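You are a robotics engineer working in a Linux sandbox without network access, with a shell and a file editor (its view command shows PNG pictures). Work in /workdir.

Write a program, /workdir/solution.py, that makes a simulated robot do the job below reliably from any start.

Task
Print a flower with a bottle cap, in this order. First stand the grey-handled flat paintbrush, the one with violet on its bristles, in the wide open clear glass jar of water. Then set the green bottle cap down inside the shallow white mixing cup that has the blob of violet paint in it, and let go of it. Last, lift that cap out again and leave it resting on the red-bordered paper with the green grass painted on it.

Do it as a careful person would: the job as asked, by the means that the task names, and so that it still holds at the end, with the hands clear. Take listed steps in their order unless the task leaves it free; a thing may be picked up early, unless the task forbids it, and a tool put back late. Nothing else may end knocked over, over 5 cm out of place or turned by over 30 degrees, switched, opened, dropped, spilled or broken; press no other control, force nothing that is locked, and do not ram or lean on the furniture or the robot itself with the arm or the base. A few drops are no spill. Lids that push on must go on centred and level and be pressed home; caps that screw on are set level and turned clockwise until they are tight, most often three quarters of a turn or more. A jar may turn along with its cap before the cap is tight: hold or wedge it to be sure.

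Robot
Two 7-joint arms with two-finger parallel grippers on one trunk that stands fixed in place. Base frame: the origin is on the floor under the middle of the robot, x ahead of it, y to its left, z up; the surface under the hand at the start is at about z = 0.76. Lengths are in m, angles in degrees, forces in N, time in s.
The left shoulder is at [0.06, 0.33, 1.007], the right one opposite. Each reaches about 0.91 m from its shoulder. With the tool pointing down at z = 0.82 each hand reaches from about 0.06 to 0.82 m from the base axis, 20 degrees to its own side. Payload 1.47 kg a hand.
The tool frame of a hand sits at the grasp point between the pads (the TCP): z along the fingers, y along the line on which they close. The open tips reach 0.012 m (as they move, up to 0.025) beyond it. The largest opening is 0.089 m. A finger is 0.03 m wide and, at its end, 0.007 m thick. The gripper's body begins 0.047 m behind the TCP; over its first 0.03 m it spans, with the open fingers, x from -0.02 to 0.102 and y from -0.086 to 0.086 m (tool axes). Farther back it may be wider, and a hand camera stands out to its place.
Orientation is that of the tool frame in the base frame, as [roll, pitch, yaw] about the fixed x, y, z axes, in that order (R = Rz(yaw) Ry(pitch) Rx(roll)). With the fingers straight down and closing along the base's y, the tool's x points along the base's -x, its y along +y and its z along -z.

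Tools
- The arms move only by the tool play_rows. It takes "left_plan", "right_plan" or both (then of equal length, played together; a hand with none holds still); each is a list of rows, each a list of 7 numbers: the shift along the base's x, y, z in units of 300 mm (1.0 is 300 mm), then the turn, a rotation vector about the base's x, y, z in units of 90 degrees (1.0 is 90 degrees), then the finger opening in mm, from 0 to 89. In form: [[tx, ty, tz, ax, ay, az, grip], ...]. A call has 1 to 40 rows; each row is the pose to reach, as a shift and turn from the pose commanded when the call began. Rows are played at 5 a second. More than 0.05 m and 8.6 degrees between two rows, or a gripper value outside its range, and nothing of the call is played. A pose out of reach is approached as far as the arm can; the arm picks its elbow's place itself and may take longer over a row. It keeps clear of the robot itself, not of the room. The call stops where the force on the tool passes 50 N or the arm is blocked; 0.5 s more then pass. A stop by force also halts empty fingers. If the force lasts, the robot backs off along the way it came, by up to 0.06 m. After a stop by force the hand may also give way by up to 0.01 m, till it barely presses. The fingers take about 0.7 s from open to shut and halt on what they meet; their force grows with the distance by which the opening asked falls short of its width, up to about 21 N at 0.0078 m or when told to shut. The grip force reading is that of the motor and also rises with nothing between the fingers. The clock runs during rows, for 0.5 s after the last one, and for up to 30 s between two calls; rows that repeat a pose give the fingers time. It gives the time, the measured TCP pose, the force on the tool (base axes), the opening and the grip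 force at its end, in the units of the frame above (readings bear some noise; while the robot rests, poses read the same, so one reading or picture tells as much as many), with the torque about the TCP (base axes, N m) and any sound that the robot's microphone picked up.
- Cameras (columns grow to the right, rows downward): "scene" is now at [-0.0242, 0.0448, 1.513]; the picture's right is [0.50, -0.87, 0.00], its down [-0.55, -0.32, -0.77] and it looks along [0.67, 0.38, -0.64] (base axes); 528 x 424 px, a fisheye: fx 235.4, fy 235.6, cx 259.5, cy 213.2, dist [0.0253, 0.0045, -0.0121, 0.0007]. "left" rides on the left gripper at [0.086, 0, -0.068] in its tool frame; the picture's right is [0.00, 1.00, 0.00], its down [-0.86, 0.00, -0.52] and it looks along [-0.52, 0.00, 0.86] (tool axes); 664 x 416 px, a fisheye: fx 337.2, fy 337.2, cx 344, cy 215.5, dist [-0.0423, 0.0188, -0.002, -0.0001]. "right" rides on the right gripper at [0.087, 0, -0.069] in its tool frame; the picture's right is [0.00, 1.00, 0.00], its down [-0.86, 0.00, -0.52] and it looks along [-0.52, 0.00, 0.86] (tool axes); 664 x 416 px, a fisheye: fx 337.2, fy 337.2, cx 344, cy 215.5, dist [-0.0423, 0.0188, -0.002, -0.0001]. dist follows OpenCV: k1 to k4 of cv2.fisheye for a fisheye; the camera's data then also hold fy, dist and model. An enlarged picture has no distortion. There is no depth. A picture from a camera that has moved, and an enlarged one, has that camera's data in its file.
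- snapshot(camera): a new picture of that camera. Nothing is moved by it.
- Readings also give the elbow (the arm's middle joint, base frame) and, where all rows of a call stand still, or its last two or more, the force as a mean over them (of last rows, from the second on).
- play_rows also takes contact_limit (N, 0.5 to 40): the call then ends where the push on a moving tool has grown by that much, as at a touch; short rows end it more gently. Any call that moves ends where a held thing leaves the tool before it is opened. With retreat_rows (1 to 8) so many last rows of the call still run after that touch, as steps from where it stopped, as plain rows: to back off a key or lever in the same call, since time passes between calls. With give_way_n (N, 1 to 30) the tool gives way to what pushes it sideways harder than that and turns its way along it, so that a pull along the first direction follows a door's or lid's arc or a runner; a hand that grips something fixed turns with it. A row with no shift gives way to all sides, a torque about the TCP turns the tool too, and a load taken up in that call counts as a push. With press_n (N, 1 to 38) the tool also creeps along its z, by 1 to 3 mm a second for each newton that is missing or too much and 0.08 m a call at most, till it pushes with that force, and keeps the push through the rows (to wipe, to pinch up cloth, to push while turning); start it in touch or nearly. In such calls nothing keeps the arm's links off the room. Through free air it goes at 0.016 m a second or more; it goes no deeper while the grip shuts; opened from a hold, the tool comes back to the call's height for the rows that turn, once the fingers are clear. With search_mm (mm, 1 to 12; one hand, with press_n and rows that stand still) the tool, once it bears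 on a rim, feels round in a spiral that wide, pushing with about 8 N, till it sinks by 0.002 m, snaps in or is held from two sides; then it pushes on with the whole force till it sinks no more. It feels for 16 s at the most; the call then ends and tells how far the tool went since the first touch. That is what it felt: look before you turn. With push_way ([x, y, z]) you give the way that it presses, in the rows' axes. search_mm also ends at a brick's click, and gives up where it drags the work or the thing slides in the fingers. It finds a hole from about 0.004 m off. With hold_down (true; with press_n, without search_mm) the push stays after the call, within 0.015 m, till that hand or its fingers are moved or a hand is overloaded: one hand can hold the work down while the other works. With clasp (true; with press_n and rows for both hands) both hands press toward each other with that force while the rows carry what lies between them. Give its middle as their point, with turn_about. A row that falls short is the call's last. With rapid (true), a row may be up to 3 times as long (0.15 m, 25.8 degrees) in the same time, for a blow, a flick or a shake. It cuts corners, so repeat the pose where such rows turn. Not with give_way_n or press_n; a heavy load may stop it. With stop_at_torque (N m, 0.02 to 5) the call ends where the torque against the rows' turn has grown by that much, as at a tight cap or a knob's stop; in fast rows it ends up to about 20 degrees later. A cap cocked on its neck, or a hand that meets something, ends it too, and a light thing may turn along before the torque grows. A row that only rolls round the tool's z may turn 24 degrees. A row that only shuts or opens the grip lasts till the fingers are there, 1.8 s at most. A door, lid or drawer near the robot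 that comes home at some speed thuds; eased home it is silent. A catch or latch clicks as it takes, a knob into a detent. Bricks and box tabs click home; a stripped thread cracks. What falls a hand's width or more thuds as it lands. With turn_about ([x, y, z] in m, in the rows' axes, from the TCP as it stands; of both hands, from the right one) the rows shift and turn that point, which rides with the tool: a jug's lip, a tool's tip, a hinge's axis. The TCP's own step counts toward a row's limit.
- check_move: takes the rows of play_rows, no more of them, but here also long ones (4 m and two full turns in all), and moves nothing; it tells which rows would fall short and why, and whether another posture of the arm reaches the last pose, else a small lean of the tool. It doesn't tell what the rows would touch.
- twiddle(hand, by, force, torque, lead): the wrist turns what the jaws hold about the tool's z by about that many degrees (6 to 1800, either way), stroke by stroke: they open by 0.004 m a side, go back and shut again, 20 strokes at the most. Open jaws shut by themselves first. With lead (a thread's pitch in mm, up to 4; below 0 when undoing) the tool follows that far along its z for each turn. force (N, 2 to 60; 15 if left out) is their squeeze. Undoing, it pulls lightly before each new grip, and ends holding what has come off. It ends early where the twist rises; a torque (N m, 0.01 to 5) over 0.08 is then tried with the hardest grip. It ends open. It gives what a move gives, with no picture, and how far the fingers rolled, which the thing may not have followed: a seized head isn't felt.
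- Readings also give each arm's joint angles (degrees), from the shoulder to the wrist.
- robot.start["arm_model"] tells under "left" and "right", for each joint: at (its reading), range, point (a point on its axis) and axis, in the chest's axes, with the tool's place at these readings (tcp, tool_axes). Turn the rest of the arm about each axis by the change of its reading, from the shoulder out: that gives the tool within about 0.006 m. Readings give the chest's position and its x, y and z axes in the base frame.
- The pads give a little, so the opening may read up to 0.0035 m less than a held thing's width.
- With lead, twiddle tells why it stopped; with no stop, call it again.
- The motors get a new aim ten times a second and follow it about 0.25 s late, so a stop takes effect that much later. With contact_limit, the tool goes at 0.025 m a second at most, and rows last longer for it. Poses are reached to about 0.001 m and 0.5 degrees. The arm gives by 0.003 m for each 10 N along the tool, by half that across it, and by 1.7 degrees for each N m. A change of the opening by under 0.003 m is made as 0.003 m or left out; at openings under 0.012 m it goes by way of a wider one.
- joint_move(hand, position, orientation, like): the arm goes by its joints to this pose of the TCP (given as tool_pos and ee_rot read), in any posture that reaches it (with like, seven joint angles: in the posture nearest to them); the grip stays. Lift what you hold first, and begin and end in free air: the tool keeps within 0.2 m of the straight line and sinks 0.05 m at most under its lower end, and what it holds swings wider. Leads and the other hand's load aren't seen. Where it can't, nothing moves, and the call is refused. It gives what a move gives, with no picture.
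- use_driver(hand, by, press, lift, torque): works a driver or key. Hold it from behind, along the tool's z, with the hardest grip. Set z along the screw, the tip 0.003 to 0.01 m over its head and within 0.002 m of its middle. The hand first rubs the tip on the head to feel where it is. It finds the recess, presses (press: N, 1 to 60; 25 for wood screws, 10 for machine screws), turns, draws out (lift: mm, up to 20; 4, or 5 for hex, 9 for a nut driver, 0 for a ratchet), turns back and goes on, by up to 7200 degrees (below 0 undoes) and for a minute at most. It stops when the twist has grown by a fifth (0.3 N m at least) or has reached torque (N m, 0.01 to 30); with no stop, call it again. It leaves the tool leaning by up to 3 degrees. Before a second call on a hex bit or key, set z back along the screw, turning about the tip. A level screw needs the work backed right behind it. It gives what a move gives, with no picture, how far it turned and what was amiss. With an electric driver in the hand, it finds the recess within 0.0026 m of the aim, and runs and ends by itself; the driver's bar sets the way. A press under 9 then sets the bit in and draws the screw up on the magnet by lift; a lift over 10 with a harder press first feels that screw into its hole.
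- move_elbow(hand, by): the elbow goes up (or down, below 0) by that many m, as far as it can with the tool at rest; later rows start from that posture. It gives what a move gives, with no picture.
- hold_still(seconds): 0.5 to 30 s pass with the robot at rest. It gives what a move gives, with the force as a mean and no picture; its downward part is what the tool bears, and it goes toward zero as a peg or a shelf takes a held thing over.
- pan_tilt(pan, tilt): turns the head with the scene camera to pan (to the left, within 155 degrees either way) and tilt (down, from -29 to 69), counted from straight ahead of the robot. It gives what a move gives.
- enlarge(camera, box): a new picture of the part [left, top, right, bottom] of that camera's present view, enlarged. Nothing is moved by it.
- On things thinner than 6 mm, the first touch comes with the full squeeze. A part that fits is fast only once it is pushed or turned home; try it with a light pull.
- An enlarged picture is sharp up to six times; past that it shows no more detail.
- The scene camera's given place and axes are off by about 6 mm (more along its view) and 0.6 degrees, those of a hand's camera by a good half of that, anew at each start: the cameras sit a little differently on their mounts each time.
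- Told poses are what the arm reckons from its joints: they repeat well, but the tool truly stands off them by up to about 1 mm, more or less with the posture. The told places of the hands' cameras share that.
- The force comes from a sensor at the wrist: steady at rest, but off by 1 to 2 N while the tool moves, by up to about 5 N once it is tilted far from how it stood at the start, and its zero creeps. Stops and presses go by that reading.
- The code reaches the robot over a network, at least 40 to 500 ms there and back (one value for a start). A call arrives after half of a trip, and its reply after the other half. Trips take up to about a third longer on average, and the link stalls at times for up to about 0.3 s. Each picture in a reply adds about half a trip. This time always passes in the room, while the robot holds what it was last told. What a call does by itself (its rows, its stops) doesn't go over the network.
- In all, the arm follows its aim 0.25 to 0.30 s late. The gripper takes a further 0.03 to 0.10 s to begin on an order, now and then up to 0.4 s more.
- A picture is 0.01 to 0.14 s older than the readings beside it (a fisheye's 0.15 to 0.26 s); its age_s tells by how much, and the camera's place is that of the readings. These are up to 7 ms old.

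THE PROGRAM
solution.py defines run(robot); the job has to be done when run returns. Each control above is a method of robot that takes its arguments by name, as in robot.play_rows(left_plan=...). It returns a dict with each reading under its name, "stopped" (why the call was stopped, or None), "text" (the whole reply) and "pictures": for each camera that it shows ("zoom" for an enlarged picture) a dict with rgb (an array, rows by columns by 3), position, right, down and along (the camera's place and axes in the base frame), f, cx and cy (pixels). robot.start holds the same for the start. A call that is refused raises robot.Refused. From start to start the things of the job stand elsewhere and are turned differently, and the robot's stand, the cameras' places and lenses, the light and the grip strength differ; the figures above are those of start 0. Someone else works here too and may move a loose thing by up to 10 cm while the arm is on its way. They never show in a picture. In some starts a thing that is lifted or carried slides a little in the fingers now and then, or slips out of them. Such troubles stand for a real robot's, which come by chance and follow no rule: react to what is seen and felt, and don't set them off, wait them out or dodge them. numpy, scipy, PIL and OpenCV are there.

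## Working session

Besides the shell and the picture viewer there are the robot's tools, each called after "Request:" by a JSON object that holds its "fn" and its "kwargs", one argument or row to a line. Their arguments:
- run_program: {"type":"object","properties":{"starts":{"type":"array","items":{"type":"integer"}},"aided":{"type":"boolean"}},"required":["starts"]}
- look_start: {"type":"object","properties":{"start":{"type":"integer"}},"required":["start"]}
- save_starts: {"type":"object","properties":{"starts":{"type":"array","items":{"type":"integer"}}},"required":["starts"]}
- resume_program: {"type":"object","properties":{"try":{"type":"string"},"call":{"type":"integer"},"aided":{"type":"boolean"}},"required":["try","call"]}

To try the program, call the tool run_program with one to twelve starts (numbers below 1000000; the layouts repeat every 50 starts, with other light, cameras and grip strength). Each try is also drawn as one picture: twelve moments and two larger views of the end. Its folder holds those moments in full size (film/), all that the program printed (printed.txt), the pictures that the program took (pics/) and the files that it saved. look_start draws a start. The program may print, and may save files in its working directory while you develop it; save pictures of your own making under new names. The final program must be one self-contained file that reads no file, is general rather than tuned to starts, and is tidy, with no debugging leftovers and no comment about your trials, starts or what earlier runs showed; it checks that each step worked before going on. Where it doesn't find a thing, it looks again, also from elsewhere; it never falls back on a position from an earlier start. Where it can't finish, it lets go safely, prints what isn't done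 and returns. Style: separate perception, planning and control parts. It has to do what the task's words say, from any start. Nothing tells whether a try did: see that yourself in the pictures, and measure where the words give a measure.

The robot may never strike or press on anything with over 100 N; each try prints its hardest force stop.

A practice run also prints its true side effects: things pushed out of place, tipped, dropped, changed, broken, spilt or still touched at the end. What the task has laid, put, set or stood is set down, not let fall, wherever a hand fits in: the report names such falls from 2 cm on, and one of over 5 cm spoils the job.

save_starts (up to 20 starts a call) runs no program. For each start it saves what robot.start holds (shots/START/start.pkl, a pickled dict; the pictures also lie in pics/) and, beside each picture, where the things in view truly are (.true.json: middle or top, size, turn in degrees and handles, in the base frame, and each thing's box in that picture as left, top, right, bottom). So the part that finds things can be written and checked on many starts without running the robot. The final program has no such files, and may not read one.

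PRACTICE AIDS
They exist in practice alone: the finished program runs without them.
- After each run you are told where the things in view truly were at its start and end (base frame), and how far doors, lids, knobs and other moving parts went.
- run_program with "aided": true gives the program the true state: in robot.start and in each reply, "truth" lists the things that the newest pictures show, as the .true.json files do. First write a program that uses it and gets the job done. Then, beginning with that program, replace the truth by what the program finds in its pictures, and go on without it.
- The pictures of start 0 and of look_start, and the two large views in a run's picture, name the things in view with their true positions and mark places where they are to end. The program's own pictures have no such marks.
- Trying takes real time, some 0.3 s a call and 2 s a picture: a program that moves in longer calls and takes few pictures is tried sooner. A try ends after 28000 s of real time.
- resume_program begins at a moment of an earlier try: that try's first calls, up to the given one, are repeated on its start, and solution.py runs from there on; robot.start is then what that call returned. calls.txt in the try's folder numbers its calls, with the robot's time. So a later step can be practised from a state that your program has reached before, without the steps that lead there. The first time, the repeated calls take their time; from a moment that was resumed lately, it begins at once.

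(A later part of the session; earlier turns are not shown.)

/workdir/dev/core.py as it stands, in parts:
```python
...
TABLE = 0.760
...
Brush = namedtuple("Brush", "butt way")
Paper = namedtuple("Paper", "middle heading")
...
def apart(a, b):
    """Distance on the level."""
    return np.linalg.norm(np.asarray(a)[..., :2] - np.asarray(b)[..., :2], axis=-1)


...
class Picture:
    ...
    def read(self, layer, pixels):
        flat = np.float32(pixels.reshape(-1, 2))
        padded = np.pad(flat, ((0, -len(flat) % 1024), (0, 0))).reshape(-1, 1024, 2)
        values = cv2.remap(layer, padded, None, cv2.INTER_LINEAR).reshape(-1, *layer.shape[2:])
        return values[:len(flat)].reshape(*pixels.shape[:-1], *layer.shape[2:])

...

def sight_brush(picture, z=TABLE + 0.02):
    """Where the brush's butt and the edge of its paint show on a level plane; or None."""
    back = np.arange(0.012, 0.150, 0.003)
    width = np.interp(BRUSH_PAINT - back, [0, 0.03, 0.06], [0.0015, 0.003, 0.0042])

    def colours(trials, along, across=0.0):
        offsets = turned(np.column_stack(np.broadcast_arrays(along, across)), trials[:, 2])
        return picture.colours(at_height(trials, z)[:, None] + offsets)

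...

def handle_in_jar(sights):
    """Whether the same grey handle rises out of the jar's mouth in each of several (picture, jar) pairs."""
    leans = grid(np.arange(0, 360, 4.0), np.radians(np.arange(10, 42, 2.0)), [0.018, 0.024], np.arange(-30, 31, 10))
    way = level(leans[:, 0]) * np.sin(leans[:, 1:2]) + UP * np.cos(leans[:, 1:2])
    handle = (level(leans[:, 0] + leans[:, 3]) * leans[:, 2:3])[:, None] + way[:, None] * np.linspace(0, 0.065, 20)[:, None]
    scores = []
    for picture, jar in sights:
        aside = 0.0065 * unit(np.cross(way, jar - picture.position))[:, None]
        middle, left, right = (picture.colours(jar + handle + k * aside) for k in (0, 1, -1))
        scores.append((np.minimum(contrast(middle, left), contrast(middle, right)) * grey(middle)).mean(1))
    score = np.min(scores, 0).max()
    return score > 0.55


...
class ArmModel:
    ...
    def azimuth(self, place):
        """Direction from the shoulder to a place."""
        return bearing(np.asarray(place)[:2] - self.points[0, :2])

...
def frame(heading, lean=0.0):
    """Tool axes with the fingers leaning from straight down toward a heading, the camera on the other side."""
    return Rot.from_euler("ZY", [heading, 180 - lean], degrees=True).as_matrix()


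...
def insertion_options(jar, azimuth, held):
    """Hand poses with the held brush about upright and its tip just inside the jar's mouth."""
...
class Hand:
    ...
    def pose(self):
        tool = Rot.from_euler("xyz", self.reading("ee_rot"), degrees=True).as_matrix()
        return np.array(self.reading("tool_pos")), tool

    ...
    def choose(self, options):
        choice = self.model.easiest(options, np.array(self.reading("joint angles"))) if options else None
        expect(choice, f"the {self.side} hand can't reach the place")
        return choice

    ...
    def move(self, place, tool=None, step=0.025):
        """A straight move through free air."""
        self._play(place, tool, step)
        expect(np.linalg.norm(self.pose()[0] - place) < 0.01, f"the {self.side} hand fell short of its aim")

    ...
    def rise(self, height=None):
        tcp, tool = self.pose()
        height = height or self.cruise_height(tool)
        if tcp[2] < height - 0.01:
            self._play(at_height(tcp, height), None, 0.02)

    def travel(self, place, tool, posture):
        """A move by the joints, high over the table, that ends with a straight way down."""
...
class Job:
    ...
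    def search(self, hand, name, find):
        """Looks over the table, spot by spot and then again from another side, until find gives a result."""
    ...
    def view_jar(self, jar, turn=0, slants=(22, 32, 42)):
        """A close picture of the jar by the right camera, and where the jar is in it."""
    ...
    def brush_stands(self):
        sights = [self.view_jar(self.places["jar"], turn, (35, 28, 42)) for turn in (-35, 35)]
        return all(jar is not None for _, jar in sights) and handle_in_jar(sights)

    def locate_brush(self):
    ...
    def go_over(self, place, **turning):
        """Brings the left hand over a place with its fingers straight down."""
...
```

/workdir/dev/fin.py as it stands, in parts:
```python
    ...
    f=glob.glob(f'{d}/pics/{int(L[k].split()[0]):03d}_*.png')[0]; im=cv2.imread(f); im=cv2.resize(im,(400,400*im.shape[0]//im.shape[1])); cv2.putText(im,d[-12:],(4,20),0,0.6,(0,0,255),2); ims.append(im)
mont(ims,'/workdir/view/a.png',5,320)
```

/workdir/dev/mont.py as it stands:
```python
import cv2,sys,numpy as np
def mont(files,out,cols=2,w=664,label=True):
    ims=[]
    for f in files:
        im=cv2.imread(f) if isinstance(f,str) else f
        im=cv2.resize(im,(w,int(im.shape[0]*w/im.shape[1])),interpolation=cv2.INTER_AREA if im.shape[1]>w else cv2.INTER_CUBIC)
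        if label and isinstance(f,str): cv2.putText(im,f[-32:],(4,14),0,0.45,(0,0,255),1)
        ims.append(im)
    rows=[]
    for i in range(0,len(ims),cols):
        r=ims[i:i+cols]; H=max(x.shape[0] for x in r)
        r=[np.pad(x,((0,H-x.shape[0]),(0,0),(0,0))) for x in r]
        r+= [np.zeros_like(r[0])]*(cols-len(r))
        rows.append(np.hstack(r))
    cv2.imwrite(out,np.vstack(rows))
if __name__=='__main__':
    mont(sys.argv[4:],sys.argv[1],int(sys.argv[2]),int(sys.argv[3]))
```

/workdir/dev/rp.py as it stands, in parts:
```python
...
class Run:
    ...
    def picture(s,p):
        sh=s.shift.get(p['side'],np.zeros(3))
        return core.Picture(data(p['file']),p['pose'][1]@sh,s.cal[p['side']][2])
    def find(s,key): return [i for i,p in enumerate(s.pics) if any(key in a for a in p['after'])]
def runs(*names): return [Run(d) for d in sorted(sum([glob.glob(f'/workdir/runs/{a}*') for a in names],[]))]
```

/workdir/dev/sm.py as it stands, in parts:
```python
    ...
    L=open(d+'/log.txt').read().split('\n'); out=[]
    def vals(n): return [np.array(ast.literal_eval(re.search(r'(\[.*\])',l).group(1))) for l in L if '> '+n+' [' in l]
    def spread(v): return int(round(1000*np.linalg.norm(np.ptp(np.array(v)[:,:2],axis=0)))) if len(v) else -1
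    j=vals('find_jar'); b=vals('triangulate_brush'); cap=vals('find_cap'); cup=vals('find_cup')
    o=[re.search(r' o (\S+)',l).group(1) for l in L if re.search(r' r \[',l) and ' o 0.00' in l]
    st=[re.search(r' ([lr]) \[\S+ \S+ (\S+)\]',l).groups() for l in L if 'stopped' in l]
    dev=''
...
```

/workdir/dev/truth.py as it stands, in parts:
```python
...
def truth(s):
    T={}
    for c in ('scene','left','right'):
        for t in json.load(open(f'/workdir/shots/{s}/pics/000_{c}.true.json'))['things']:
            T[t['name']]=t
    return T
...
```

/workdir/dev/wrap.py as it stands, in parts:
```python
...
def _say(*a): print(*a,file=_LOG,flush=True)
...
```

Request:
{"fn": "run_program", "kwargs": {
  "starts": [51,52,53,54,55,56,57,59,64,66,73,79]
}}

```text
start 51: the program ran to its end; ended at 145 s after 92 calls; force stops 0; side effects: none; picture: runs/013_start51/film.png
truly, at the start (base frame, m): wide flat paintbrush middle [0.513, -0.021, 0.794], turned 66.0 degrees; water jar middle [0.757, -0.345, 0.804], turned -149.0 degrees; bottle cap middle [0.391, 0.46, 0.766], turned -170.0 degrees; mixing cup middle [0.533, 0.013, 0.775], turned -90.0 degrees; grass painting middle [0.561, 0.099, 0.76], its own corners [[0.487, 0.203, 0.76], [0.49, -0.008, 0.76], [0.638, -0.005, 0.76], [0.637, 0.205, 0.76]], 100% lying open; spare mixing cup middle [0.56, -0.205, 0.775], turned -50.0 degrees; violet paint jar middle [0.555, 0.083, 0.779], turned -98.0 degrees
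truly, at the end (base frame, m): wide flat paintbrush middle [0.741, -0.334, 0.845], turned -31.0 degrees; water jar middle [0.757, -0.345, 0.804], turned -149.0 degrees; bottle cap middle [0.585, 0.156, 0.767], turned 150.0 degrees; mixing cup middle [0.533, 0.012, 0.775], turned -90.0 degrees; grass painting middle [0.561, 0.099, 0.76], its own corners [[0.487, 0.203, 0.76], [0.49, -0.008, 0.76], [0.638, -0.005, 0.76], [0.637, 0.205, 0.76]], 100% lying open; sponge middle [0.53, -0.46, 0.776]; blank drawing sheet middle [0.545, 0.485, 0.76], its own corners [[0.464, 0.584, 0.76], [0.479, 0.375, 0.76], [0.626, 0.385, 0.76], [0.612, 0.595, 0.76]], 100% lying open; fine liner brush middle [0.57, -0.34, 0.77], turned 0.0 degrees; round paintbrush middle [0.572, -0.3, 0.771], turned 0.0 degrees; paint jar lid middle [0.59, 0.315, 0.765], turned -70.0 degrees; brush rest middle [0.625, -0.32, 0.77], turned -90.0 degrees; spare mixing cup middle [0.56, -0.205, 0.775], turned -50.0 degrees; paint jar lid middle [0.665, 0.285, 0.794], turned -80.0 degrees
Done: stand the brush in the water jar
Done: set the cap down in the mixing cup
Done: leave the cap on the grass paper

start 52: the program ran to its end; ended at 132 s after 80 calls; force stops 0; side effects: none; picture: runs/013_start52/film.png
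truly, at the start (base frame, m): wide flat paintbrush middle [0.563, -0.071, 0.794], turned 65.0 degrees; water jar middle [0.758, -0.116, 0.804], turned -14.0 degrees; bottle cap middle [0.564, 0.176, 0.766], turned -163.0 degrees; mixing cup middle [0.581, -0.037, 0.776], turned -90.0 degrees; grass painting middle [0.611, 0.049, 0.76], its own corners [[0.537, 0.153, 0.76], [0.54, -0.058, 0.76], [0.688, -0.055, 0.76], [0.687, 0.155, 0.76]], 100% lying open; spare mixing cup middle [0.61, -0.255, 0.775], turned -50.0 degrees; violet paint jar middle [0.605, 0.033, 0.779], turned -98.0 degrees; paint jar lid middle [0.64, 0.265, 0.765], turned -70.0 degrees
truly, at the end (base frame, m): wide flat paintbrush middle [0.741, -0.107, 0.845], turned -28.0 degrees; water jar middle [0.758, -0.116, 0.804], turned -14.0 degrees; bottle cap middle [0.639, 0.107, 0.767], turned -106.0 degrees; mixing cup middle [0.583, -0.037, 0.775], turned -91.0 degrees; grass painting middle [0.611, 0.05, 0.76], its own corners [[0.537, 0.153, 0.76], [0.54, -0.058, 0.76], [0.688, -0.054, 0.76], [0.687, 0.155, 0.76]], 100% lying open; sponge middle [0.58, -0.51, 0.776]; blank drawing sheet middle [0.595, 0.435, 0.76], its own corners [[0.514, 0.534, 0.76], [0.529, 0.325, 0.76], [0.676, 0.335, 0.76], [0.662, 0.545, 0.76]], 100% lying open; fine liner brush middle [0.62, -0.39, 0.77], turned 0.0 degrees; round paintbrush middle [0.622, -0.35, 0.771], turned 0.0 degrees; spare mixing cup middle [0.61, -0.255, 0.775], turned -50.0 degrees; spare paint drawer middle [0.453, -0.33, 0.656], slid to 0.0 (shut 0.0, open 0.32); brush rest middle [0.675, -0.37, 0.77], turned -90.0 degrees
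truly, parts that move: spare paint drawer slides from 0 (shut) to 320 (open) mm: 0 at the start, 0 to 0 on the way, 0 at the end
Done: stand the brush in the water jar
Done: set the cap down in the mixing cup
Done: leave the cap on the grass paper

start 53: the program ran to its end; ended at 116 s after 80 calls; force stops 0; side effects: none; picture: runs/013_start53/film.png
truly, at the start (base frame, m): wide flat paintbrush middle [0.563, -0.021, 0.794], turned 66.0 degrees; water jar middle [0.737, -0.085, 0.804], turned 136.0 degrees; bottle cap middle [0.731, 0.353, 0.766], turned -117.0 degrees; mixing cup middle [0.583, 0.013, 0.775], turned -90.0 degrees; grass painting middle [0.611, 0.1, 0.76], its own corners [[0.537, 0.203, 0.76], [0.54, -0.008, 0.76], [0.688, -0.004, 0.76], [0.687, 0.205, 0.76]], 100% lying open; violet paint jar middle [0.605, 0.083, 0.779], turned -98.0 degrees; paint jar lid middle [0.64, 0.315, 0.765], turned -70.0 degrees; spare mixing cup middle [0.61, -0.205, 0.775], turned -50.0 degrees; paint jar lid middle [0.715, 0.285, 0.794], turned -80.0 degrees; white paint jar middle [0.715, 0.285, 0.779], turned -80.0 degrees
truly, at the end (base frame, m): wide flat paintbrush middle [0.755, -0.091, 0.845], turned 169.0 degrees; water jar middle [0.737, -0.085, 0.804], turned 136.0 degrees; bottle cap middle [0.641, 0.153, 0.767], turned -155.0 degrees; mixing cup middle [0.581, 0.012, 0.775], turned -91.0 degrees; grass painting middle [0.611, 0.099, 0.76], its own corners [[0.538, 0.203, 0.76], [0.54, -0.008, 0.76], [0.687, -0.005, 0.76], [0.688, 0.204, 0.76]], 100% lying open; sponge middle [0.58, -0.46, 0.776]; blank drawing sheet middle [0.595, 0.485, 0.76], its own corners [[0.514, 0.585, 0.76], [0.529, 0.375, 0.76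], [0.676, 0.385, 0.76], [0.661, 0.595, 0.76]], 100% lying open; fine liner brush middle [0.621, -0.34, 0.77], turned 0.0 degrees; round paintbrush middle [0.622, -0.3, 0.771], turned 0.0 degrees; paint jar lid middle [0.64, 0.315, 0.765], turned -70.0 degrees
truly, parts that move: spare paint drawer slides from 0 (shut) to 320 (open) mm: 0 at the start, 0 to 0 on the way, 0 at the end
Done: stand the brush in the water jar
Done: set the cap down in the mixing cup
Done: leave the cap on the grass paper

start 54: the program ran to its end; ended at 143 s after 80 calls; force stops 0; side effects: none; picture: runs/013_start54/film.png
truly, at the start (base frame, m): wide flat paintbrush middle [0.563, -0.121, 0.794], turned 66.0 degrees; water jar middle [0.801, -0.203, 0.804], turned -61.0 degrees; bottle cap middle [0.491, 0.154, 0.766], turned -91.0 degrees; mixing cup middle [0.583, -0.087, 0.775], turned -90.0 degrees; grass painting middle [0.611, -0.001, 0.76], its own corners [[0.537, 0.103, 0.76], [0.54, -0.108, 0.76], [0.688, -0.105, 0.76], [0.687, 0.105, 0.76]], 100% lying open
truly, at the end (base frame, m): wide flat paintbrush middle [0.785, -0.193, 0.845], turned -33.0 degrees; water jar middle [0.801, -0.203, 0.804], turned -61.0 degrees; bottle cap middle [0.639, 0.056, 0.767], turned -95.0 degrees; mixing cup middle [0.585, -0.086, 0.775], turned -90.0 degrees; grass painting middle [0.611, 0.001, 0.76], its own corners [[0.537, 0.103, 0.76], [0.542, -0.107, 0.76], [0.689, -0.103, 0.76], [0.687, 0.107, 0.76]], 100% lying open; blank drawing sheet middle [0.595, 0.385, 0.76], its own corners [[0.514, 0.484, 0.76], [0.529, 0.275, 0.76], [0.676, 0.285, 0.76], [0.662, 0.495, 0.76]], 100% lying open; sponge middle [0.58, -0.56, 0.776]; fine liner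 brush middle [0.62, -0.44, 0.77], turned 0.0 degrees; round paintbrush middle [0.622, -0.4, 0.771], turned 0.0 degrees; spare mixing cup middle [0.61, -0.305, 0.775], turned -50.0 degrees; postcard-size canvas board middle [0.565, 0.625, 0.762], turned -95.0 degrees; spare paint drawer middle [0.453, -0.38, 0.656], slid to 0.0 (shut 0.0, open 0.32); pen drawer middle [0.454, 0.38, 0.656], slid to 0.0 (shut 0.0, open 0.32); brush rest middle [0.675, -0.42, 0.77], turned -90.0 degrees
truly, parts that move: pen drawer slides from 0 (shut) to 320 (open) mm: 0 at the start, 0 to 0 on the way, 0 at the end; spare paint drawer slides from 0 (shut) to 320 (open) mm: 0 at the start, 0 to 0 on the way, 0 at the end
Done: stand the brush in the water jar
Done: set the cap down in the mixing cup
Done: leave the cap on the grass paper

start 55: the program ran to its end; ended at 157 s after 86 calls; force stops 0; side effects: none; picture: runs/013_start55/film.png
truly, at the start (base frame, m): wide flat paintbrush middle [0.513, -0.121, 0.794], turned 66.0 degrees; water jar middle [0.772, -0.29, 0.804], turned 98.0 degrees; bottle cap middle [0.331, 0.269, 0.766], turned 141.0 degrees; mixing cup middle [0.533, -0.087, 0.775], turned -90.0 degrees; grass painting middle [0.561, -0.001, 0.76], its own corners [[0.487, 0.103, 0.76], [0.49, -0.108, 0.76], [0.638, -0.105, 0.76], [0.637, 0.105, 0.76]], 100% lying open; violet paint jar middle [0.555, -0.017, 0.779], turned -98.0 degrees; paint jar lid middle [0.59, 0.215, 0.765], turned -70.0 degrees; paint jar lid middle [0.665, 0.185, 0.794], turned -80.0 degrees; white paint jar middle [0.665, 0.185, 0.779], turned -80.0 degrees
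truly, at the end (base frame, m): wide flat paintbrush middle [0.789, -0.3, 0.845], turned 136.0 degrees; water jar middle [0.772, -0.29, 0.804], turned 98.0 degrees; bottle cap middle [0.588, 0.06, 0.767], turned 168.0 degrees; mixing cup middle [0.535, -0.087, 0.775], turned -90.0 degrees; grass painting middle [0.561, 0.0, 0.76], its own corners [[0.487, 0.103, 0.76], [0.491, -0.108, 0.76], [0.638, -0.104, 0.76], [0.637, 0.105, 0.76]], 100% lying open; blank drawing sheet middle [0.545, 0.385, 0.76], its own corners [[0.464, 0.484, 0.76], [0.479, 0.275, 0.76], [0.626, 0.285, 0.76], [0.612, 0.495, 0.76]], 100% lying open; fine liner brush middle [0.57, -0.44, 0.77], turned 0.0 degrees; sponge middle [0.53, -0.56, 0.776]; round paintbrush middle [0.572, -0.4, 0.771], turned 0.0 degrees; spare mixing cup middle [0.56, -0.305, 0.775], turned -50.0 degrees; postcard-size canvas board middle [0.515, 0.625, 0.762], turned -95.0 degrees; brush rest middle [0.625, -0.42, 0.77], turned -90.0 degrees; paint jar lid middle [0.59, 0.215, 0.765], turned -70.0 degrees; pen cap middle [0.625, 0.593, 0.766], turned 5.0 degrees
truly, parts that move: desk fan vanes turns from 0 (shut) to 180 (open) degrees: 0 at the start, 0 to 0 on the way, 0 at the end
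Done: stand the brush in the water jar
Done: set the cap down in the mixing cup
Done: leave the cap on the grass paper

start 56: the program ran to its end; ended at 128 s after 89 calls; force stops 0; side effects: none; picture: runs/013_start56/film.png
truly, at the start (base frame, m): wide flat paintbrush middle [0.513, -0.021, 0.794], turned 66.0 degrees; water jar middle [0.757, -0.285, 0.804], turned 151.0 degrees; bottle cap middle [0.438, 0.517, 0.766], turned 155.0 degrees; mixing cup middle [0.533, 0.013, 0.775], turned -90.0 degrees; grass painting middle [0.561, 0.099, 0.76], its own corners [[0.487, 0.203, 0.76], [0.49, -0.008, 0.76], [0.638, -0.005, 0.76], [0.637, 0.205, 0.76]], 100% lying open; spare mixing cup middle [0.56, -0.205, 0.775], turned -50.0 degrees; violet paint jar middle [0.555, 0.083, 0.779], turned -98.0 degrees; round paintbrush middle [0.572, -0.3, 0.771], turned 0.0 degrees
truly, at the end (base frame, m): wide flat paintbrush middle [0.74, -0.275, 0.844], turned -32.0 degrees; water jar middle [0.757, -0.285, 0.804], turned 151.0 degrees; bottle cap middle [0.59, 0.156, 0.767], turned 132.0 degrees; mixing cup middle [0.533, 0.014, 0.775], turned -90.0 degrees; grass painting middle [0.561, 0.1, 0.76], its own corners [[0.488, 0.204, 0.76], [0.491, -0.007, 0.76], [0.638, -0.003, 0.76], [0.637, 0.206, 0.76]], 100% lying open; sponge middle [0.53, -0.46, 0.776]; blank drawing sheet middle [0.545, 0.485, 0.76], its own corners [[0.464, 0.584, 0.76], [0.479, 0.375, 0.76], [0.626, 0.385, 0.76], [0.612, 0.595, 0.76]], 100% lying open; fine liner brush middle [0.57, -0.34, 0.77], turned 0.0 degrees; round paintbrush middle [0.572, -0.3, 0.771], turned 0.0 degrees; paint jar lid middle [0.59, 0.315, 0.765], turned -70.0 degrees; brush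 rest middle [0.625, -0.32, 0.77], turned -90.0 degrees; spare mixing cup middle [0.56, -0.205, 0.775], turned -50.0 degrees; paint jar lid middle [0.665, 0.285, 0.794], turned -80.0 degrees
truly, parts that move: desk fan vanes turns from 0 (shut) to 180 (open) degrees: 0 at the start, 0 to 0 on the way, 0 at the end; desk fan speed dial turns from 0 (shut) to 120 (open) degrees: 0 at the start, 0 to 0 on the way, 0 at the end
Done: stand the brush in the water jar
Done: set the cap down in the mixing cup
Done: leave the cap on the grass paper

start 57: the program ran to its end; ended at 134 s after 85 calls; force stops 0; side effects: none; picture: runs/013_start57/film.png
truly, at the start (base frame, m): wide flat paintbrush middle [0.563, -0.021, 0.794], turned 66.0 degrees; water jar middle [0.814, -0.345, 0.804], turned -95.0 degrees; bottle cap middle [0.479, 0.101, 0.766], turned 120.0 degrees; mixing cup middle [0.583, 0.013, 0.775], turned -90.0 degrees; grass painting middle [0.611, 0.099, 0.76], its own corners [[0.537, 0.203, 0.76], [0.54, -0.008, 0.76], [0.688, -0.005, 0.76], [0.687, 0.205, 0.76]], 100% lying open; violet paint jar middle [0.605, 0.083, 0.779], turned -98.0 degrees; spare mixing cup middle [0.61, -0.205, 0.775], turned -50.0 degrees
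truly, at the end (base frame, m): water jar middle [0.814, -0.345, 0.804], turned -95.0 degrees; bottle cap middle [0.636, 0.156, 0.767], turned 132.0 degrees; mixing cup middle [0.582, 0.012, 0.775], turned -90.0 degrees; grass painting middle [0.611, 0.099, 0.76], its own corners [[0.537, 0.203, 0.76], [0.54, -0.008, 0.76], [0.688, -0.005, 0.76], [0.687, 0.205, 0.76]], 100% lying open; sponge middle [0.58, -0.46, 0.776]; blank drawing sheet middle [0.595, 0.485, 0.76], its own corners [[0.514, 0.584, 0.76], [0.529, 0.375, 0.76], [0.676, 0.385, 0.76], [0.662, 0.595, 0.76]], 100% lying open; fine liner brush middle [0.62, -0.34, 0.77], turned 0.0 degrees; round paintbrush middle [0.622, -0.3, 0.771], turned 0.0 degrees; paint jar lid middle [0.64, 0.315, 0.765], turned -70.0 degrees; pen drawer middle [0.454, 0.48, 0.656], slid to 0.0 (shut 0.0, open 0.32)
truly, parts that move: pen drawer slides from 0 (shut) to 320 (open) mm: 0 at the start, 0 to 0 on the way, 0 at the end; spare paint drawer slides from 0 (shut) to 320 (open) mm: 0 at the start, 0 to 0 on the way, 0 at the end
Done: stand the brush in the water jar
Done: set the cap down in the mixing cup
Done: leave the cap on the grass paper

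start 59: the program ran to its end; ended at 125 s after 81 calls; force stops 0; side effects: none; picture: runs/013_start59/film.png
truly, at the start (base frame, m): wide flat paintbrush middle [0.613, -0.071, 0.794], turned 66.0 degrees; water jar middle [0.842, -0.313, 0.804], turned 97.0 degrees; bottle cap middle [0.481, 0.063, 0.766], turned -61.0 degrees; mixing cup middle [0.633, -0.037, 0.775], turned -90.0 degrees; grass painting middle [0.661, 0.049, 0.76], its own corners [[0.587, 0.153, 0.76], [0.59, -0.058, 0.76], [0.738, -0.055, 0.76], [0.737, 0.155, 0.76]], 100% lying open; spare mixing cup middle [0.66, -0.255, 0.775], turned -50.0 degrees; violet paint jar middle [0.655, 0.033, 0.779], turned -98.0 degrees; round paintbrush middle [0.672, -0.35, 0.771], turned 0.0 degrees; fine liner brush middle [0.67, -0.39, 0.77], turned 0.0 degrees; spare paint drawer middle [0.503, -0.33, 0.656], slid to 0.0 (shut 0.0, open 0.32)
truly, at the end (base frame, m): water jar middle [0.842, -0.313, 0.804], turned 97.0 degrees; bottle cap middle [0.69, 0.106, 0.767], turned -44.0 degrees; mixing cup middle [0.632, -0.037, 0.775], turned -90.0 degrees; grass painting middle [0.661, 0.05, 0.76], its own corners [[0.587, 0.153, 0.76], [0.591, -0.058, 0.76], [0.738, -0.054, 0.76], [0.737, 0.156, 0.76]], 100% lying open; sponge middle [0.63, -0.51, 0.776]; blank drawing sheet middle [0.645, 0.435, 0.76], its own corners [[0.564, 0.534, 0.76], [0.579, 0.325, 0.76], [0.726, 0.335, 0.76], [0.712, 0.545, 0.76]], 100% lying open; fine liner brush middle [0.67, -0.39, 0.77], turned 0.0 degrees; pen drawer middle [0.504, 0.43, 0.656], slid to 0.0 (shut 0.0, open 0.32); round paintbrush middle [0.672, -0.35, 0.771], turned 0.0 degrees
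truly, parts that move: spare paint drawer slides from 0 (shut) to 320 (open) mm: 0 at the start, 0 to 0 on the way, 0 at the end; pen drawer slides from 0 (shut) to 320 (open) mm: 0 at the start, 0 to 0 on the way, 0 at the end
Done: stand the brush in the water jar
Done: set the cap down in the mixing cup
Done: leave the cap on the grass paper

start 64: the program ran to its end; ended at 126 s after 80 calls; force stops 0; side effects: none; picture: runs/013_start64/film.png
truly, at the start (base frame, m): wide flat paintbrush middle [0.513, -0.071, 0.794], turned 65.0 degrees; water jar middle [0.712, -0.091, 0.804], turned 109.0 degrees; bottle cap middle [0.467, 0.058, 0.766], turned 115.0 degrees; mixing cup middle [0.532, -0.037, 0.775], turned -90.0 degrees; grass painting middle [0.561, 0.049, 0.76], its own corners [[0.487, 0.153, 0.76], [0.49, -0.058, 0.76], [0.638, -0.055, 0.76], [0.637, 0.155, 0.76]], 100% lying open; spare mixing cup middle [0.56, -0.255, 0.775], turned -50.0 degrees; round paintbrush middle [0.572, -0.35, 0.771], turned 0.0 degrees; violet paint jar middle [0.555, 0.033, 0.779], turned -98.0 degrees
truly, at the end (base frame, m): wide flat paintbrush middle [0.694, -0.085, 0.845], turned -12.0 degrees; water jar middle [0.712, -0.091, 0.804], turned 109.0 degrees; bottle cap middle [0.59, 0.102, 0.767], turned 97.0 degrees; mixing cup middle [0.532, -0.037, 0.775], turned -90.0 degrees; grass painting middle [0.561, 0.05, 0.76], its own corners [[0.487, 0.153, 0.76], [0.49, -0.058, 0.76], [0.638, -0.054, 0.76], [0.637, 0.155, 0.76]], 100% lying open; sponge middle [0.53, -0.51, 0.776]; blank drawing sheet middle [0.545, 0.435, 0.76], its own corners [[0.464, 0.534, 0.76], [0.479, 0.325, 0.76], [0.626, 0.335, 0.76], [0.612, 0.545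, 0.76]], 100% lying open; fine liner brush middle [0.57, -0.39, 0.77], turned 0.0 degrees; round paintbrush middle [0.572, -0.35, 0.771], turned 0.0 degrees; spare mixing cup middle [0.56, -0.255, 0.775], turned -50.0 degrees; brush rest middle [0.625, -0.37, 0.77], turned -90.0 degrees; paint jar lid middle [0.59, 0.265, 0.765], turned -70.0 degrees; postcard-size canvas board middle [0.515, 0.675, 0.762], turned -95.0 degrees
Done: stand the brush in the water jar
Done: set the cap down in the mixing cup
Done: leave the cap on the grass paper

start 66: the program ran to its end; ended at 122 s after 84 calls; force stops 0; side effects: none; picture: runs/013_start66/film.png
truly, at the start (base frame, m): wide flat paintbrush middle [0.563, -0.121, 0.794], turned 66.0 degrees; water jar middle [0.792, -0.445, 0.804], turned 14.0 degrees; bottle cap middle [0.391, 0.153, 0.766], turned 50.0 degrees; mixing cup middle [0.583, -0.087, 0.775], turned -90.0 degrees; grass painting middle [0.611, -0.001, 0.76], its own corners [[0.537, 0.103, 0.76], [0.54, -0.108, 0.76], [0.688, -0.105, 0.76], [0.687, 0.105, 0.76]], 100% lying open; violet paint jar middle [0.605, -0.017, 0.779], turned -98.0 degrees; paint jar lid middle [0.64, 0.215, 0.765], turned -70.0 degrees
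truly, at the end (base frame, m): water jar middle [0.792, -0.445, 0.804], turned 14.0 degrees; bottle cap middle [0.641, 0.057, 0.767], turned 53.0 degrees; mixing cup middle [0.583, -0.086, 0.775], turned -90.0 degrees; grass painting middle [0.612, 0.0, 0.76], its own corners [[0.538, 0.104, 0.76], [0.541, -0.107, 0.76], [0.688, -0.104, 0.76], [0.688, 0.106, 0.76]], 100% lying open; blank drawing sheet middle [0.595, 0.385, 0.76], its own corners [[0.514, 0.484, 0.76], [0.529, 0.275, 0.76], [0.676, 0.285, 0.76], [0.662, 0.495, 0.76]], 100% lying open; sponge middle [0.58, -0.56, 0.776]; fine liner brush middle [0.62, -0.44, 0.77], turned 0.0 degrees; round paintbrush middle [0.622, -0.4, 0.771], turned 0.0 degrees; spare mixing cup middle [0.61, -0.305, 0.775], turned -50.0 degrees; postcard-size canvas board middle [0.565, 0.625, 0.762], turned -95.0 degrees; pen drawer middle [0.454, 0.38, 0.656], slid to 0.0 (shut 0.0, open 0.32); spare paint drawer middle [0.453, -0.38, 0.656], slid to 0.0 (shut 0.0, open 0.32); brush rest middle [0.675, -0.42, 0.77], turned -90.0 degrees
truly, parts that move: pen drawer slides from 0 (shut) to 320 (open) mm: 0 at the start, 0 to 0 on the way, 0 at the end; spare paint drawer slides from 0 (shut) to 320 (open) mm: 0 at the start, 0 to 0 on the way, 0 at the end
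Done: stand the brush in the water jar
Done: set the cap down in the mixing cup
Done: leave the cap on the grass paper

start 73: the program ran to its end; ended at 137 s after 86 calls; force stops 0; side effects: none; picture: runs/013_start73/film.png
truly, at the start (base frame, m): wide flat paintbrush middle [0.513, -0.121, 0.794], turned 66.0 degrees; water jar middle [0.942, -0.229, 0.804], turned -19.0 degrees; bottle cap middle [0.514, 0.142, 0.766], turned 113.0 degrees; mixing cup middle [0.533, -0.087, 0.775], turned -90.0 degrees; grass painting middle [0.561, -0.001, 0.76], its own corners [[0.487, 0.103, 0.76], [0.49, -0.108, 0.76], [0.638, -0.105, 0.76], [0.637, 0.105, 0.76]], 100% lying open; paint jar lid middle [0.59, 0.215, 0.765], turned -70.0 degrees; paint jar lid middle [0.665, 0.185, 0.794], turned -80.0 degrees; violet paint jar middle [0.555, -0.017, 0.779], turned -98.0 degrees; white paint jar middle [0.665, 0.185, 0.779], turned -80.0 degrees; blank drawing sheet middle [0.545, 0.385, 0.76], its own corners [[0.464, 0.484, 0.76], [0.479, 0.275, 0.76], [0.626, 0.285, 0.76], [0.612, 0.495, 0.76]], 100% lying open; paint jar lid middle [0.763, 0.105, 0.796], turned -82.0 degrees; spare mixing cup middle [0.56, -0.305, 0.775], turned -50.0 degrees; paint jar lid middle [0.763, 0.055, 0.796], turned -104.0 degrees; green paint jar middle [0.763, 0.105, 0.781], turned -82.0 degrees
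truly, at the end (base frame, m): water jar middle [0.942, -0.229, 0.804], turned -19.0 degrees; bottle cap middle [0.588, 0.055, 0.767], turned 144.0 degrees; mixing cup middle [0.533, -0.087, 0.775], turned -90.0 degrees; grass painting middle [0.561, 0.0, 0.76], its own corners [[0.488, 0.103, 0.76], [0.491, -0.107, 0.76], [0.638, -0.104, 0.76], [0.637, 0.106, 0.76]], 100% lying open; blank drawing sheet middle [0.545, 0.385, 0.76], its own corners [[0.464, 0.484, 0.76], [0.479, 0.275, 0.76], [0.626, 0.285, 0.76], [0.612, 0.495, 0.76]], 100% lying open; fine liner brush middle [0.57, -0.44, 0.77], turned 0.0 degrees; sponge middle [0.53, -0.56, 0.776]; round paintbrush middle [0.572, -0.4, 0.771], turned 0.0 degrees; spare mixing cup middle [0.56, -0.305, 0.775], turned -50.0 degrees; brush rest middle [0.625, -0.42, 0.77], turned -90.0 degrees; postcard-size canvas board middle [0.515, 0.625, 0.762], turned -95.0 degrees; paint jar lid middle [0.59, 0.215, 0.765], turned -70.0 degrees; pen cap middle [0.625, 0.593, 0.766], turned 5.0 degrees
Done: stand the brush in the water jar
Done: set the cap down in the mixing cup
Done: leave the cap on the grass paper

start 79: the program ran to its end; ended at 126 s after 80 calls; force stops 0; side effects: none; picture: runs/013_start79/film.png
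truly, at the start (base frame, m): wide flat paintbrush middle [0.563, -0.121, 0.794], turned 66.0 degrees; water jar middle [0.82, -0.27, 0.804], turned 147.0 degrees; bottle cap middle [0.716, 0.131, 0.766], turned 138.0 degrees; mixing cup middle [0.583, -0.087, 0.775], turned -90.0 degrees; grass painting middle [0.611, -0.001, 0.76], its own corners [[0.537, 0.103, 0.76], [0.54, -0.108, 0.76], [0.688, -0.105, 0.76], [0.687, 0.105, 0.76]], 100% lying open; violet paint jar middle [0.605, -0.017, 0.779], turned -98.0 degrees; paint jar lid middle [0.64, 0.215, 0.765], turned -70.0 degrees
truly, at the end (base frame, m): wide flat paintbrush middle [0.838, -0.276, 0.845], turned 158.0 degrees; water jar middle [0.82, -0.27, 0.804], turned 147.0 degrees; bottle cap middle [0.637, 0.057, 0.767], turned 70.0 degrees; mixing cup middle [0.583, -0.087, 0.775], turned -90.0 degrees; grass painting middle [0.611, 0.0, 0.76], its own corners [[0.538, 0.104, 0.76], [0.541, -0.107, 0.76], [0.688, -0.104, 0.76], [0.688, 0.106, 0.76]], 100% lying open; blank drawing sheet middle [0.595, 0.385, 0.76], its own corners [[0.514, 0.484, 0.76], [0.529, 0.275, 0.76], [0.676, 0.285, 0.76], [0.662, 0.495, 0.76]], 100% lying open; sponge middle [0.58, -0.56, 0.776]; fine liner brush middle [0.62, -0.44, 0.77], turned 0.0 degrees; round paintbrush middle [0.622, -0.4, 0.771], turned 0.0 degrees; spare mixing cup middle [0.61, -0.305, 0.775], turned -50.0 degrees; postcard-size canvas board middle [0.565, 0.625, 0.762], turned -95.0 degrees; pen drawer middle [0.454, 0.38, 0.656], slid to 0.0 (shut 0.0, open 0.32); spare paint drawer middle [0.453, -0.38, 0.656], slid to 0.0 (shut 0.0, open 0.32); brush rest middle [0.675, -0.42, 0.77], turned -90.0 degrees
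truly, parts that move: pen drawer slides from 0 (shut) to 320 (open) mm: 0 at the start, 0 to 0 on the way, 0 at the end; spare paint drawer slides from 0 (shut) to 320 (open) mm: 0 at the start, 0 to 0 on the way, 0 at the end
Done: stand the brush in the water jar
Done: set the cap down in the mixing cup
Done: leave the cap on the grass paper
```

```bash
cd /workdir/dev && python3 sm.py 013 && cat > hj.py <<'E'
from rp import *; import core,sys,inspect
from mont import mont
exec(inspect.getsource(core.handle_in_jar).replace('return score > 0.55','return score, np.max(scores,1)'),core.__dict__)
ims=[]
for r in runs(*sys.argv[1:]):
    idx=r.find('handle_in_jar')
    if not idx: continue
    i=idx[-1]; S=[]
    for p in r.pics[i-1:i+1]:
        jar=np.array(ast.literal_eval(re.search(r'(\[.*\])',p['after'][0]).group(1))); S.append((r.picture(p),jar))
        ims.append(cv2.imread(p['file'])[100:-100,100:-100])
    # empty jar close-up
    k=r.find('sight_brush')[0]-1; p=r.pics[k]; jar=np.array(ast.literal_eval(re.search(r'(\[.*\])',p['after'][0]).group(1)))
    a,b=core.handle_in_jar(S); print(r.start,a.round(2),b.round(2),'empty one view',core.handle_in_jar([(r.picture(p),jar)])[0].round(2),'mixed',core.handle_in_jar([(r.picture(p),jar),S[0]])[0].round(2))
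mont(ims[:24],'/workdir/view/a.png',6,230)
E
python3 hj.py 013
```

```text
013_start51 n 92 jar 8 brush z [((0.795), (0.004))] cap 2 cup 3 o ['0.0068'] ['0.0068']  r0.9247 l0.7909 l0.7887 []
013_start52 n 80 jar 6 brush z [((0.796), (0.006))] cap 2 cup 2 o ['0.0067'] ['0.0067']  r0.9274 l0.7907 l0.7886 []
013_start53 n 80 jar 4 brush z [((0.8), (-0.034))] cap 3 cup 6 o ['0.0067'] ['0.0065']  r0.9271 l0.7902 l0.7879 []
013_start54 n 80 jar 7 brush z [((0.793), (0.008))] cap 3 cup 3 o ['0.0068'] ['0.0068']  r0.9261 l0.791 l0.7892 []
013_start55 n 86 jar 5 brush z [((0.799), (-0.017))] cap 3 cup 3 o ['0.0064'] ['0.0064']  r0.9262 l0.7907 l0.7885 []
013_start56 n 89 jar 5 brush z [((0.793), (0.026))] cap 5 cup 2 o ['0.0068'] ['0.0068']  r0.9265 l0.7906 l0.7893 []
013_start57 n 85 jar 5 brush z [((0.793), (0.02))] cap 2 cup 1 o ['0.0068'] ['0.0068']  r0.926 l0.7905 l0.7888 []
013_start59 n 81 jar 5 brush z [((0.801), (-0.024))] cap 2 cup 4 o ['0.0062'] ['0.0062']  r0.9278 l0.7894 l0.7879 ['20 joint_move REFUSED it found no way there; nothing moved']
013_start64 n 80 jar 8 brush z [((0.792), (0.009))] cap 2 cup 2 o ['0.0069'] ['0.0069']  r0.9249 l0.791 l0.7885 []
013_start66 n 84 jar 5 brush z [((0.796), (0.019))] cap 0 cup 3 o ['0.0068'] ['0.0068']  r0.9274 l0.7912 l0.7889 []
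013_start73 n 86 jar 5 brush z [((0.799), (-0.046))] cap 1 cup 4 o ['0.0068'] ['0.0068']  r0.9242 l0.7914 l0.7884 ['25 joint_move REFUSED it found no way there; nothing moved']
013_start79 n 80 jar 4 brush z [((0.801), (-0.015))] cap 3 cup 2 o ['0.0063'] ['0.0063']  r0.9255 l0.7909 l0.7885 []
51 0.92 [0.93 1.  ] empty one view 0.5 mixed 0.49
52 0.91 [0.91 0.99] empty one view 0.64 mixed 0.54
53 0.99 [1.   0.99] empty one view 0.63 mixed 0.48
54 0.87 [0.96 0.98] empty one view 0.53 mixed 0.48
55 0.75 [0.97 0.99] empty one view 0.58 mixed 0.53
56 0.94 [0.96 0.99] empty one view 0.59 mixed 0.47
57 0.96 [1.   0.99] empty one view 0.55 mixed 0.45
59 0.72 [1.   0.97] empty one view 0.93 mixed 0.48
64 0.94 [0.94 0.99] empty one view 0.62 mixed 0.42
66 0.97 [0.97 0.99] empty one view 0.63 mixed 0.48
73 0.9 [0.94 0.97] empty one view 0.92 mixed 0.64
79 0.92 [0.98 0.99] empty one view 0.53 mixed 0.52
```

View /workdir/view/a.png

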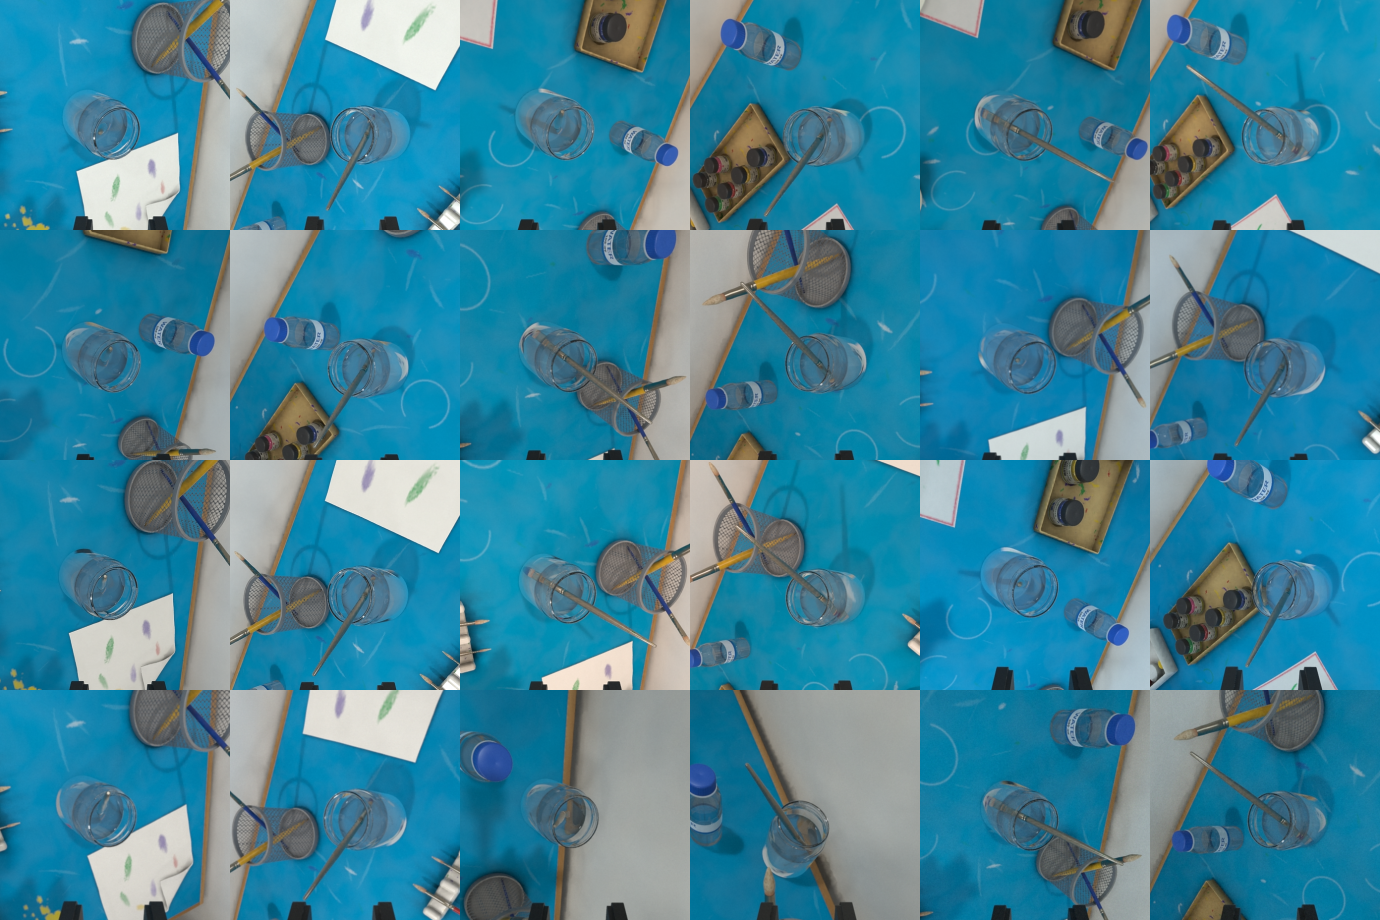

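```bash
cd /workdir/dev && python3 - <<'E'
s=open('core.py').read()
def rep(a,b,n=1):
    global s
    assert s.count(a)==n,(s.count(a),a)
    s=s.replace(a,b)
rep("rises out of the jar's mouth in each of several (picture, jar) pairs.","rises out of the jar's mouth in two of these (picture, jar) pairs.")
rep('''    score = np.min(scores, 0).max()
    return score > 0.55
''','''    return len(scores) > 1 and np.sort(scores, 0)[-2].max() > 0.68
''')
rep('''        sights = [self.view_jar(self.places["jar"], turn, (35, 28, 42)) for turn in (-35, 35)]
        return all(jar is not None for _, jar in sights) and handle_in_jar(sights)
''','''        """Whether the brush is seen in the jar from two sides."""
        sights = []
        for turn in (-10, 40, -45):
            picture, jar = self.view_jar(self.places["jar"], turn, (35, 28, 42))
            if jar is not None:
                sights.append((picture, jar))
            if handle_in_jar(sights):
                return True
        return False
''')
open('core.py','w').write(s)
E
cat > faults.py <<'E'

# ======== fault injection (development only) ========
_F={'spec':None,'job':None,'done':False,'off':{}}
def _drop(hand):
    _say('   ## drop')
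    hand.robot.play_rows(**{hand.side+'_plan':[[0.0]*6+[45.0]]*2})
    hand.readings=hand.robot.play_rows(**{hand.side+'_plan':[[0.0]*6+[0.0]]*4})
def _fake(name,key):
    fn=globals()[name]
    def w(picture,near,*a,**k):
        o=_F['off'].get(key)
        if o is None: return fn(picture,near,*a,**k)
        r=fn(picture,np.array(near)-o,*a,**k)
        if r is None: return r
        return Paper(r.middle+o,r.heading) if key=='paper' else r+o
    globals()[name]=w
for _a in ('jar','cap','cup','paper'): _fake('find_'+_a,_a)
_tri=triangulate_brush
def triangulate_brush(*a):
    r=_tri(*a); o=_F['off'].pop('brush',None)
    return r if o is None or r is None else Brush(r.butt+o,r.way)
_fb=find_bristles
def find_bristles(*a): return None if _F['spec'] and _F['spec'][0]=='blind' else _fb(*a)
def _is(kind): return _F['spec'] and _F['spec'][0]==kind and not _F['done']
def _end(key):
    if _F['off'].pop(key,None) is not None: _say('   ## true',key); _F['done']=True
_Job=Job
class Job(_Job):
    def locate_jar(s):
        super().locate_jar()
        if _F['spec'] is None:
            k=min(_JARS,key=lambda k:apart(_JARS[k],s.places['jar'])); _F['spec']=sp=_FAULTS.get(k,('none',)); _say('   ## layout',k,sp)
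            if sp[0] in('jar0','jar1','jar2','jar3'): _F['off']['jar']=np.array([*sp[1],0]); s.places['jar']=s.places['jar']+_F['off']['jar']
            if sp[0] in('cap','cup','paper','brush'): _F['off'][sp[0]]=np.array([*sp[1],0])
    def post_watcher(s):
        if _is('jar0'): _end('jar')
        super().post_watcher()
        if _is('jar1'): _end('jar')
    def check_brush_and_jar(s):
        super().check_brush_and_jar()
        if _is('jar2'): _end('jar')
    def lower_brush(s):
        if _is('jar3'): _end('jar')
        super().lower_brush()
    def hover_over_jar(s):
        h=s.right
        if _is('slip'):
            _F['done']=True; f=_F['spec'][1]; h.rise(); jar=s.places['jar']
            place,tool,q=h.choose(insertion_options(jar,h.model.azimuth(jar),s.held_brush)); place=place-0.09*tool@s.held_brush.way
            p,t=h.pose(); h.move(p+f*(place-p),Rot.from_rotvec(f*Rot.from_matrix(tool@t.T).as_rotvec()).as_matrix()@t); _drop(h)
        if _is('lay'):
            _F['done']=True; x,y,hd,lean=_F['spec'][1:]
            h.travel(*h.choose([(np.array([x,y,TABLE+0.15]),frame(hd-180,lean),0)])); _drop(h)
        if _is('swing'):
            _F['done']=True; R=Rot.from_euler('y',_F['spec'][1],degrees=True).as_matrix(); b=s.held_brush
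            s.held_brush=Brush(R@b.butt+_F['spec'][2]*b.way,R@b.way)
        super().hover_over_jar()
    def hover_over(s,name,find):
        if name=='cup' and _is('capslip'):
            _F['done']=True; h=s.left; h.rise(s.HOVER); p=h.pose()[0]; f,o=_F['spec'][1:]
            s.go_over(p+f*(s.places['cup']-p)+np.array([*o,0])); _drop(h)
        return super().hover_over(name,find)
    def hover_over_paper(s):
        if _is('capslip2'):
            _F['done']=True; h=s.left; h.rise(s.HOVER); h.move(h.pose()[0]+np.array([*_F['spec'][1],0])); _drop(h)
        return super().hover_over_paper()
    def lower_cap(s,*a):
        if _is('cup'): _end('cup')
        if _is('paper') and 'paper' in a[-1]: _end('paper')
        super().lower_cap(*a)
    def take_cap(s):
        try: super().take_cap()
        finally:
            if _is('cap'): _end('cap')
E
cat > buildf.py <<'E'
import sys; from truth import truth
J={s:truth(s)['water jar']['centre'][:2] for s in range(30)}
F=eval(sys.argv[1]); J={k:J[k] for k in F}
open('/workdir/solution.py','w').write(open('core.py').read()+open('wrap.py').read()+f'\n_JARS={J}\n_FAULTS={F}\n'+open('faults.py').read())
import py_compile; py_compile.compile('/workdir/solution.py',doraise=True); print('starts',[k+100 for k in F])
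E
cat > sf.py <<'E'
import sys,glob,re
for d in sorted(sum([glob.glob(f'/workdir/runs/{a}*') for a in sys.argv[1:]],[])):
    L=open(d+'/log.txt').read().split('\n'); print(d.split('/')[-1],sum(l[:1].isdigit() for l in L),'calls'); n=''
    for l in L:
        if l[:1].isdigit(): n=l.split()[0]
        if '##' in l or '!!' in l or 'Error' in l or 'REFUSED' in l or 'handle_in_jar True' in l: print('   ',n,l.strip()[:110])
E
python3 buildf.py "{0:('slip',0.0),1:('slip',0.4),2:('slip',0.75),4:('jar0',(0.0,-0.08)),5:('jar1',(-0.05,0.08)),6:('jar2',(0.0,0.07)),7:('jar3',(-0.06,0.03)),8:('lay',0.55,-0.1,200,5)}"
```

```text
starts [100, 101, 102, 104, 105, 106, 107, 108]
```

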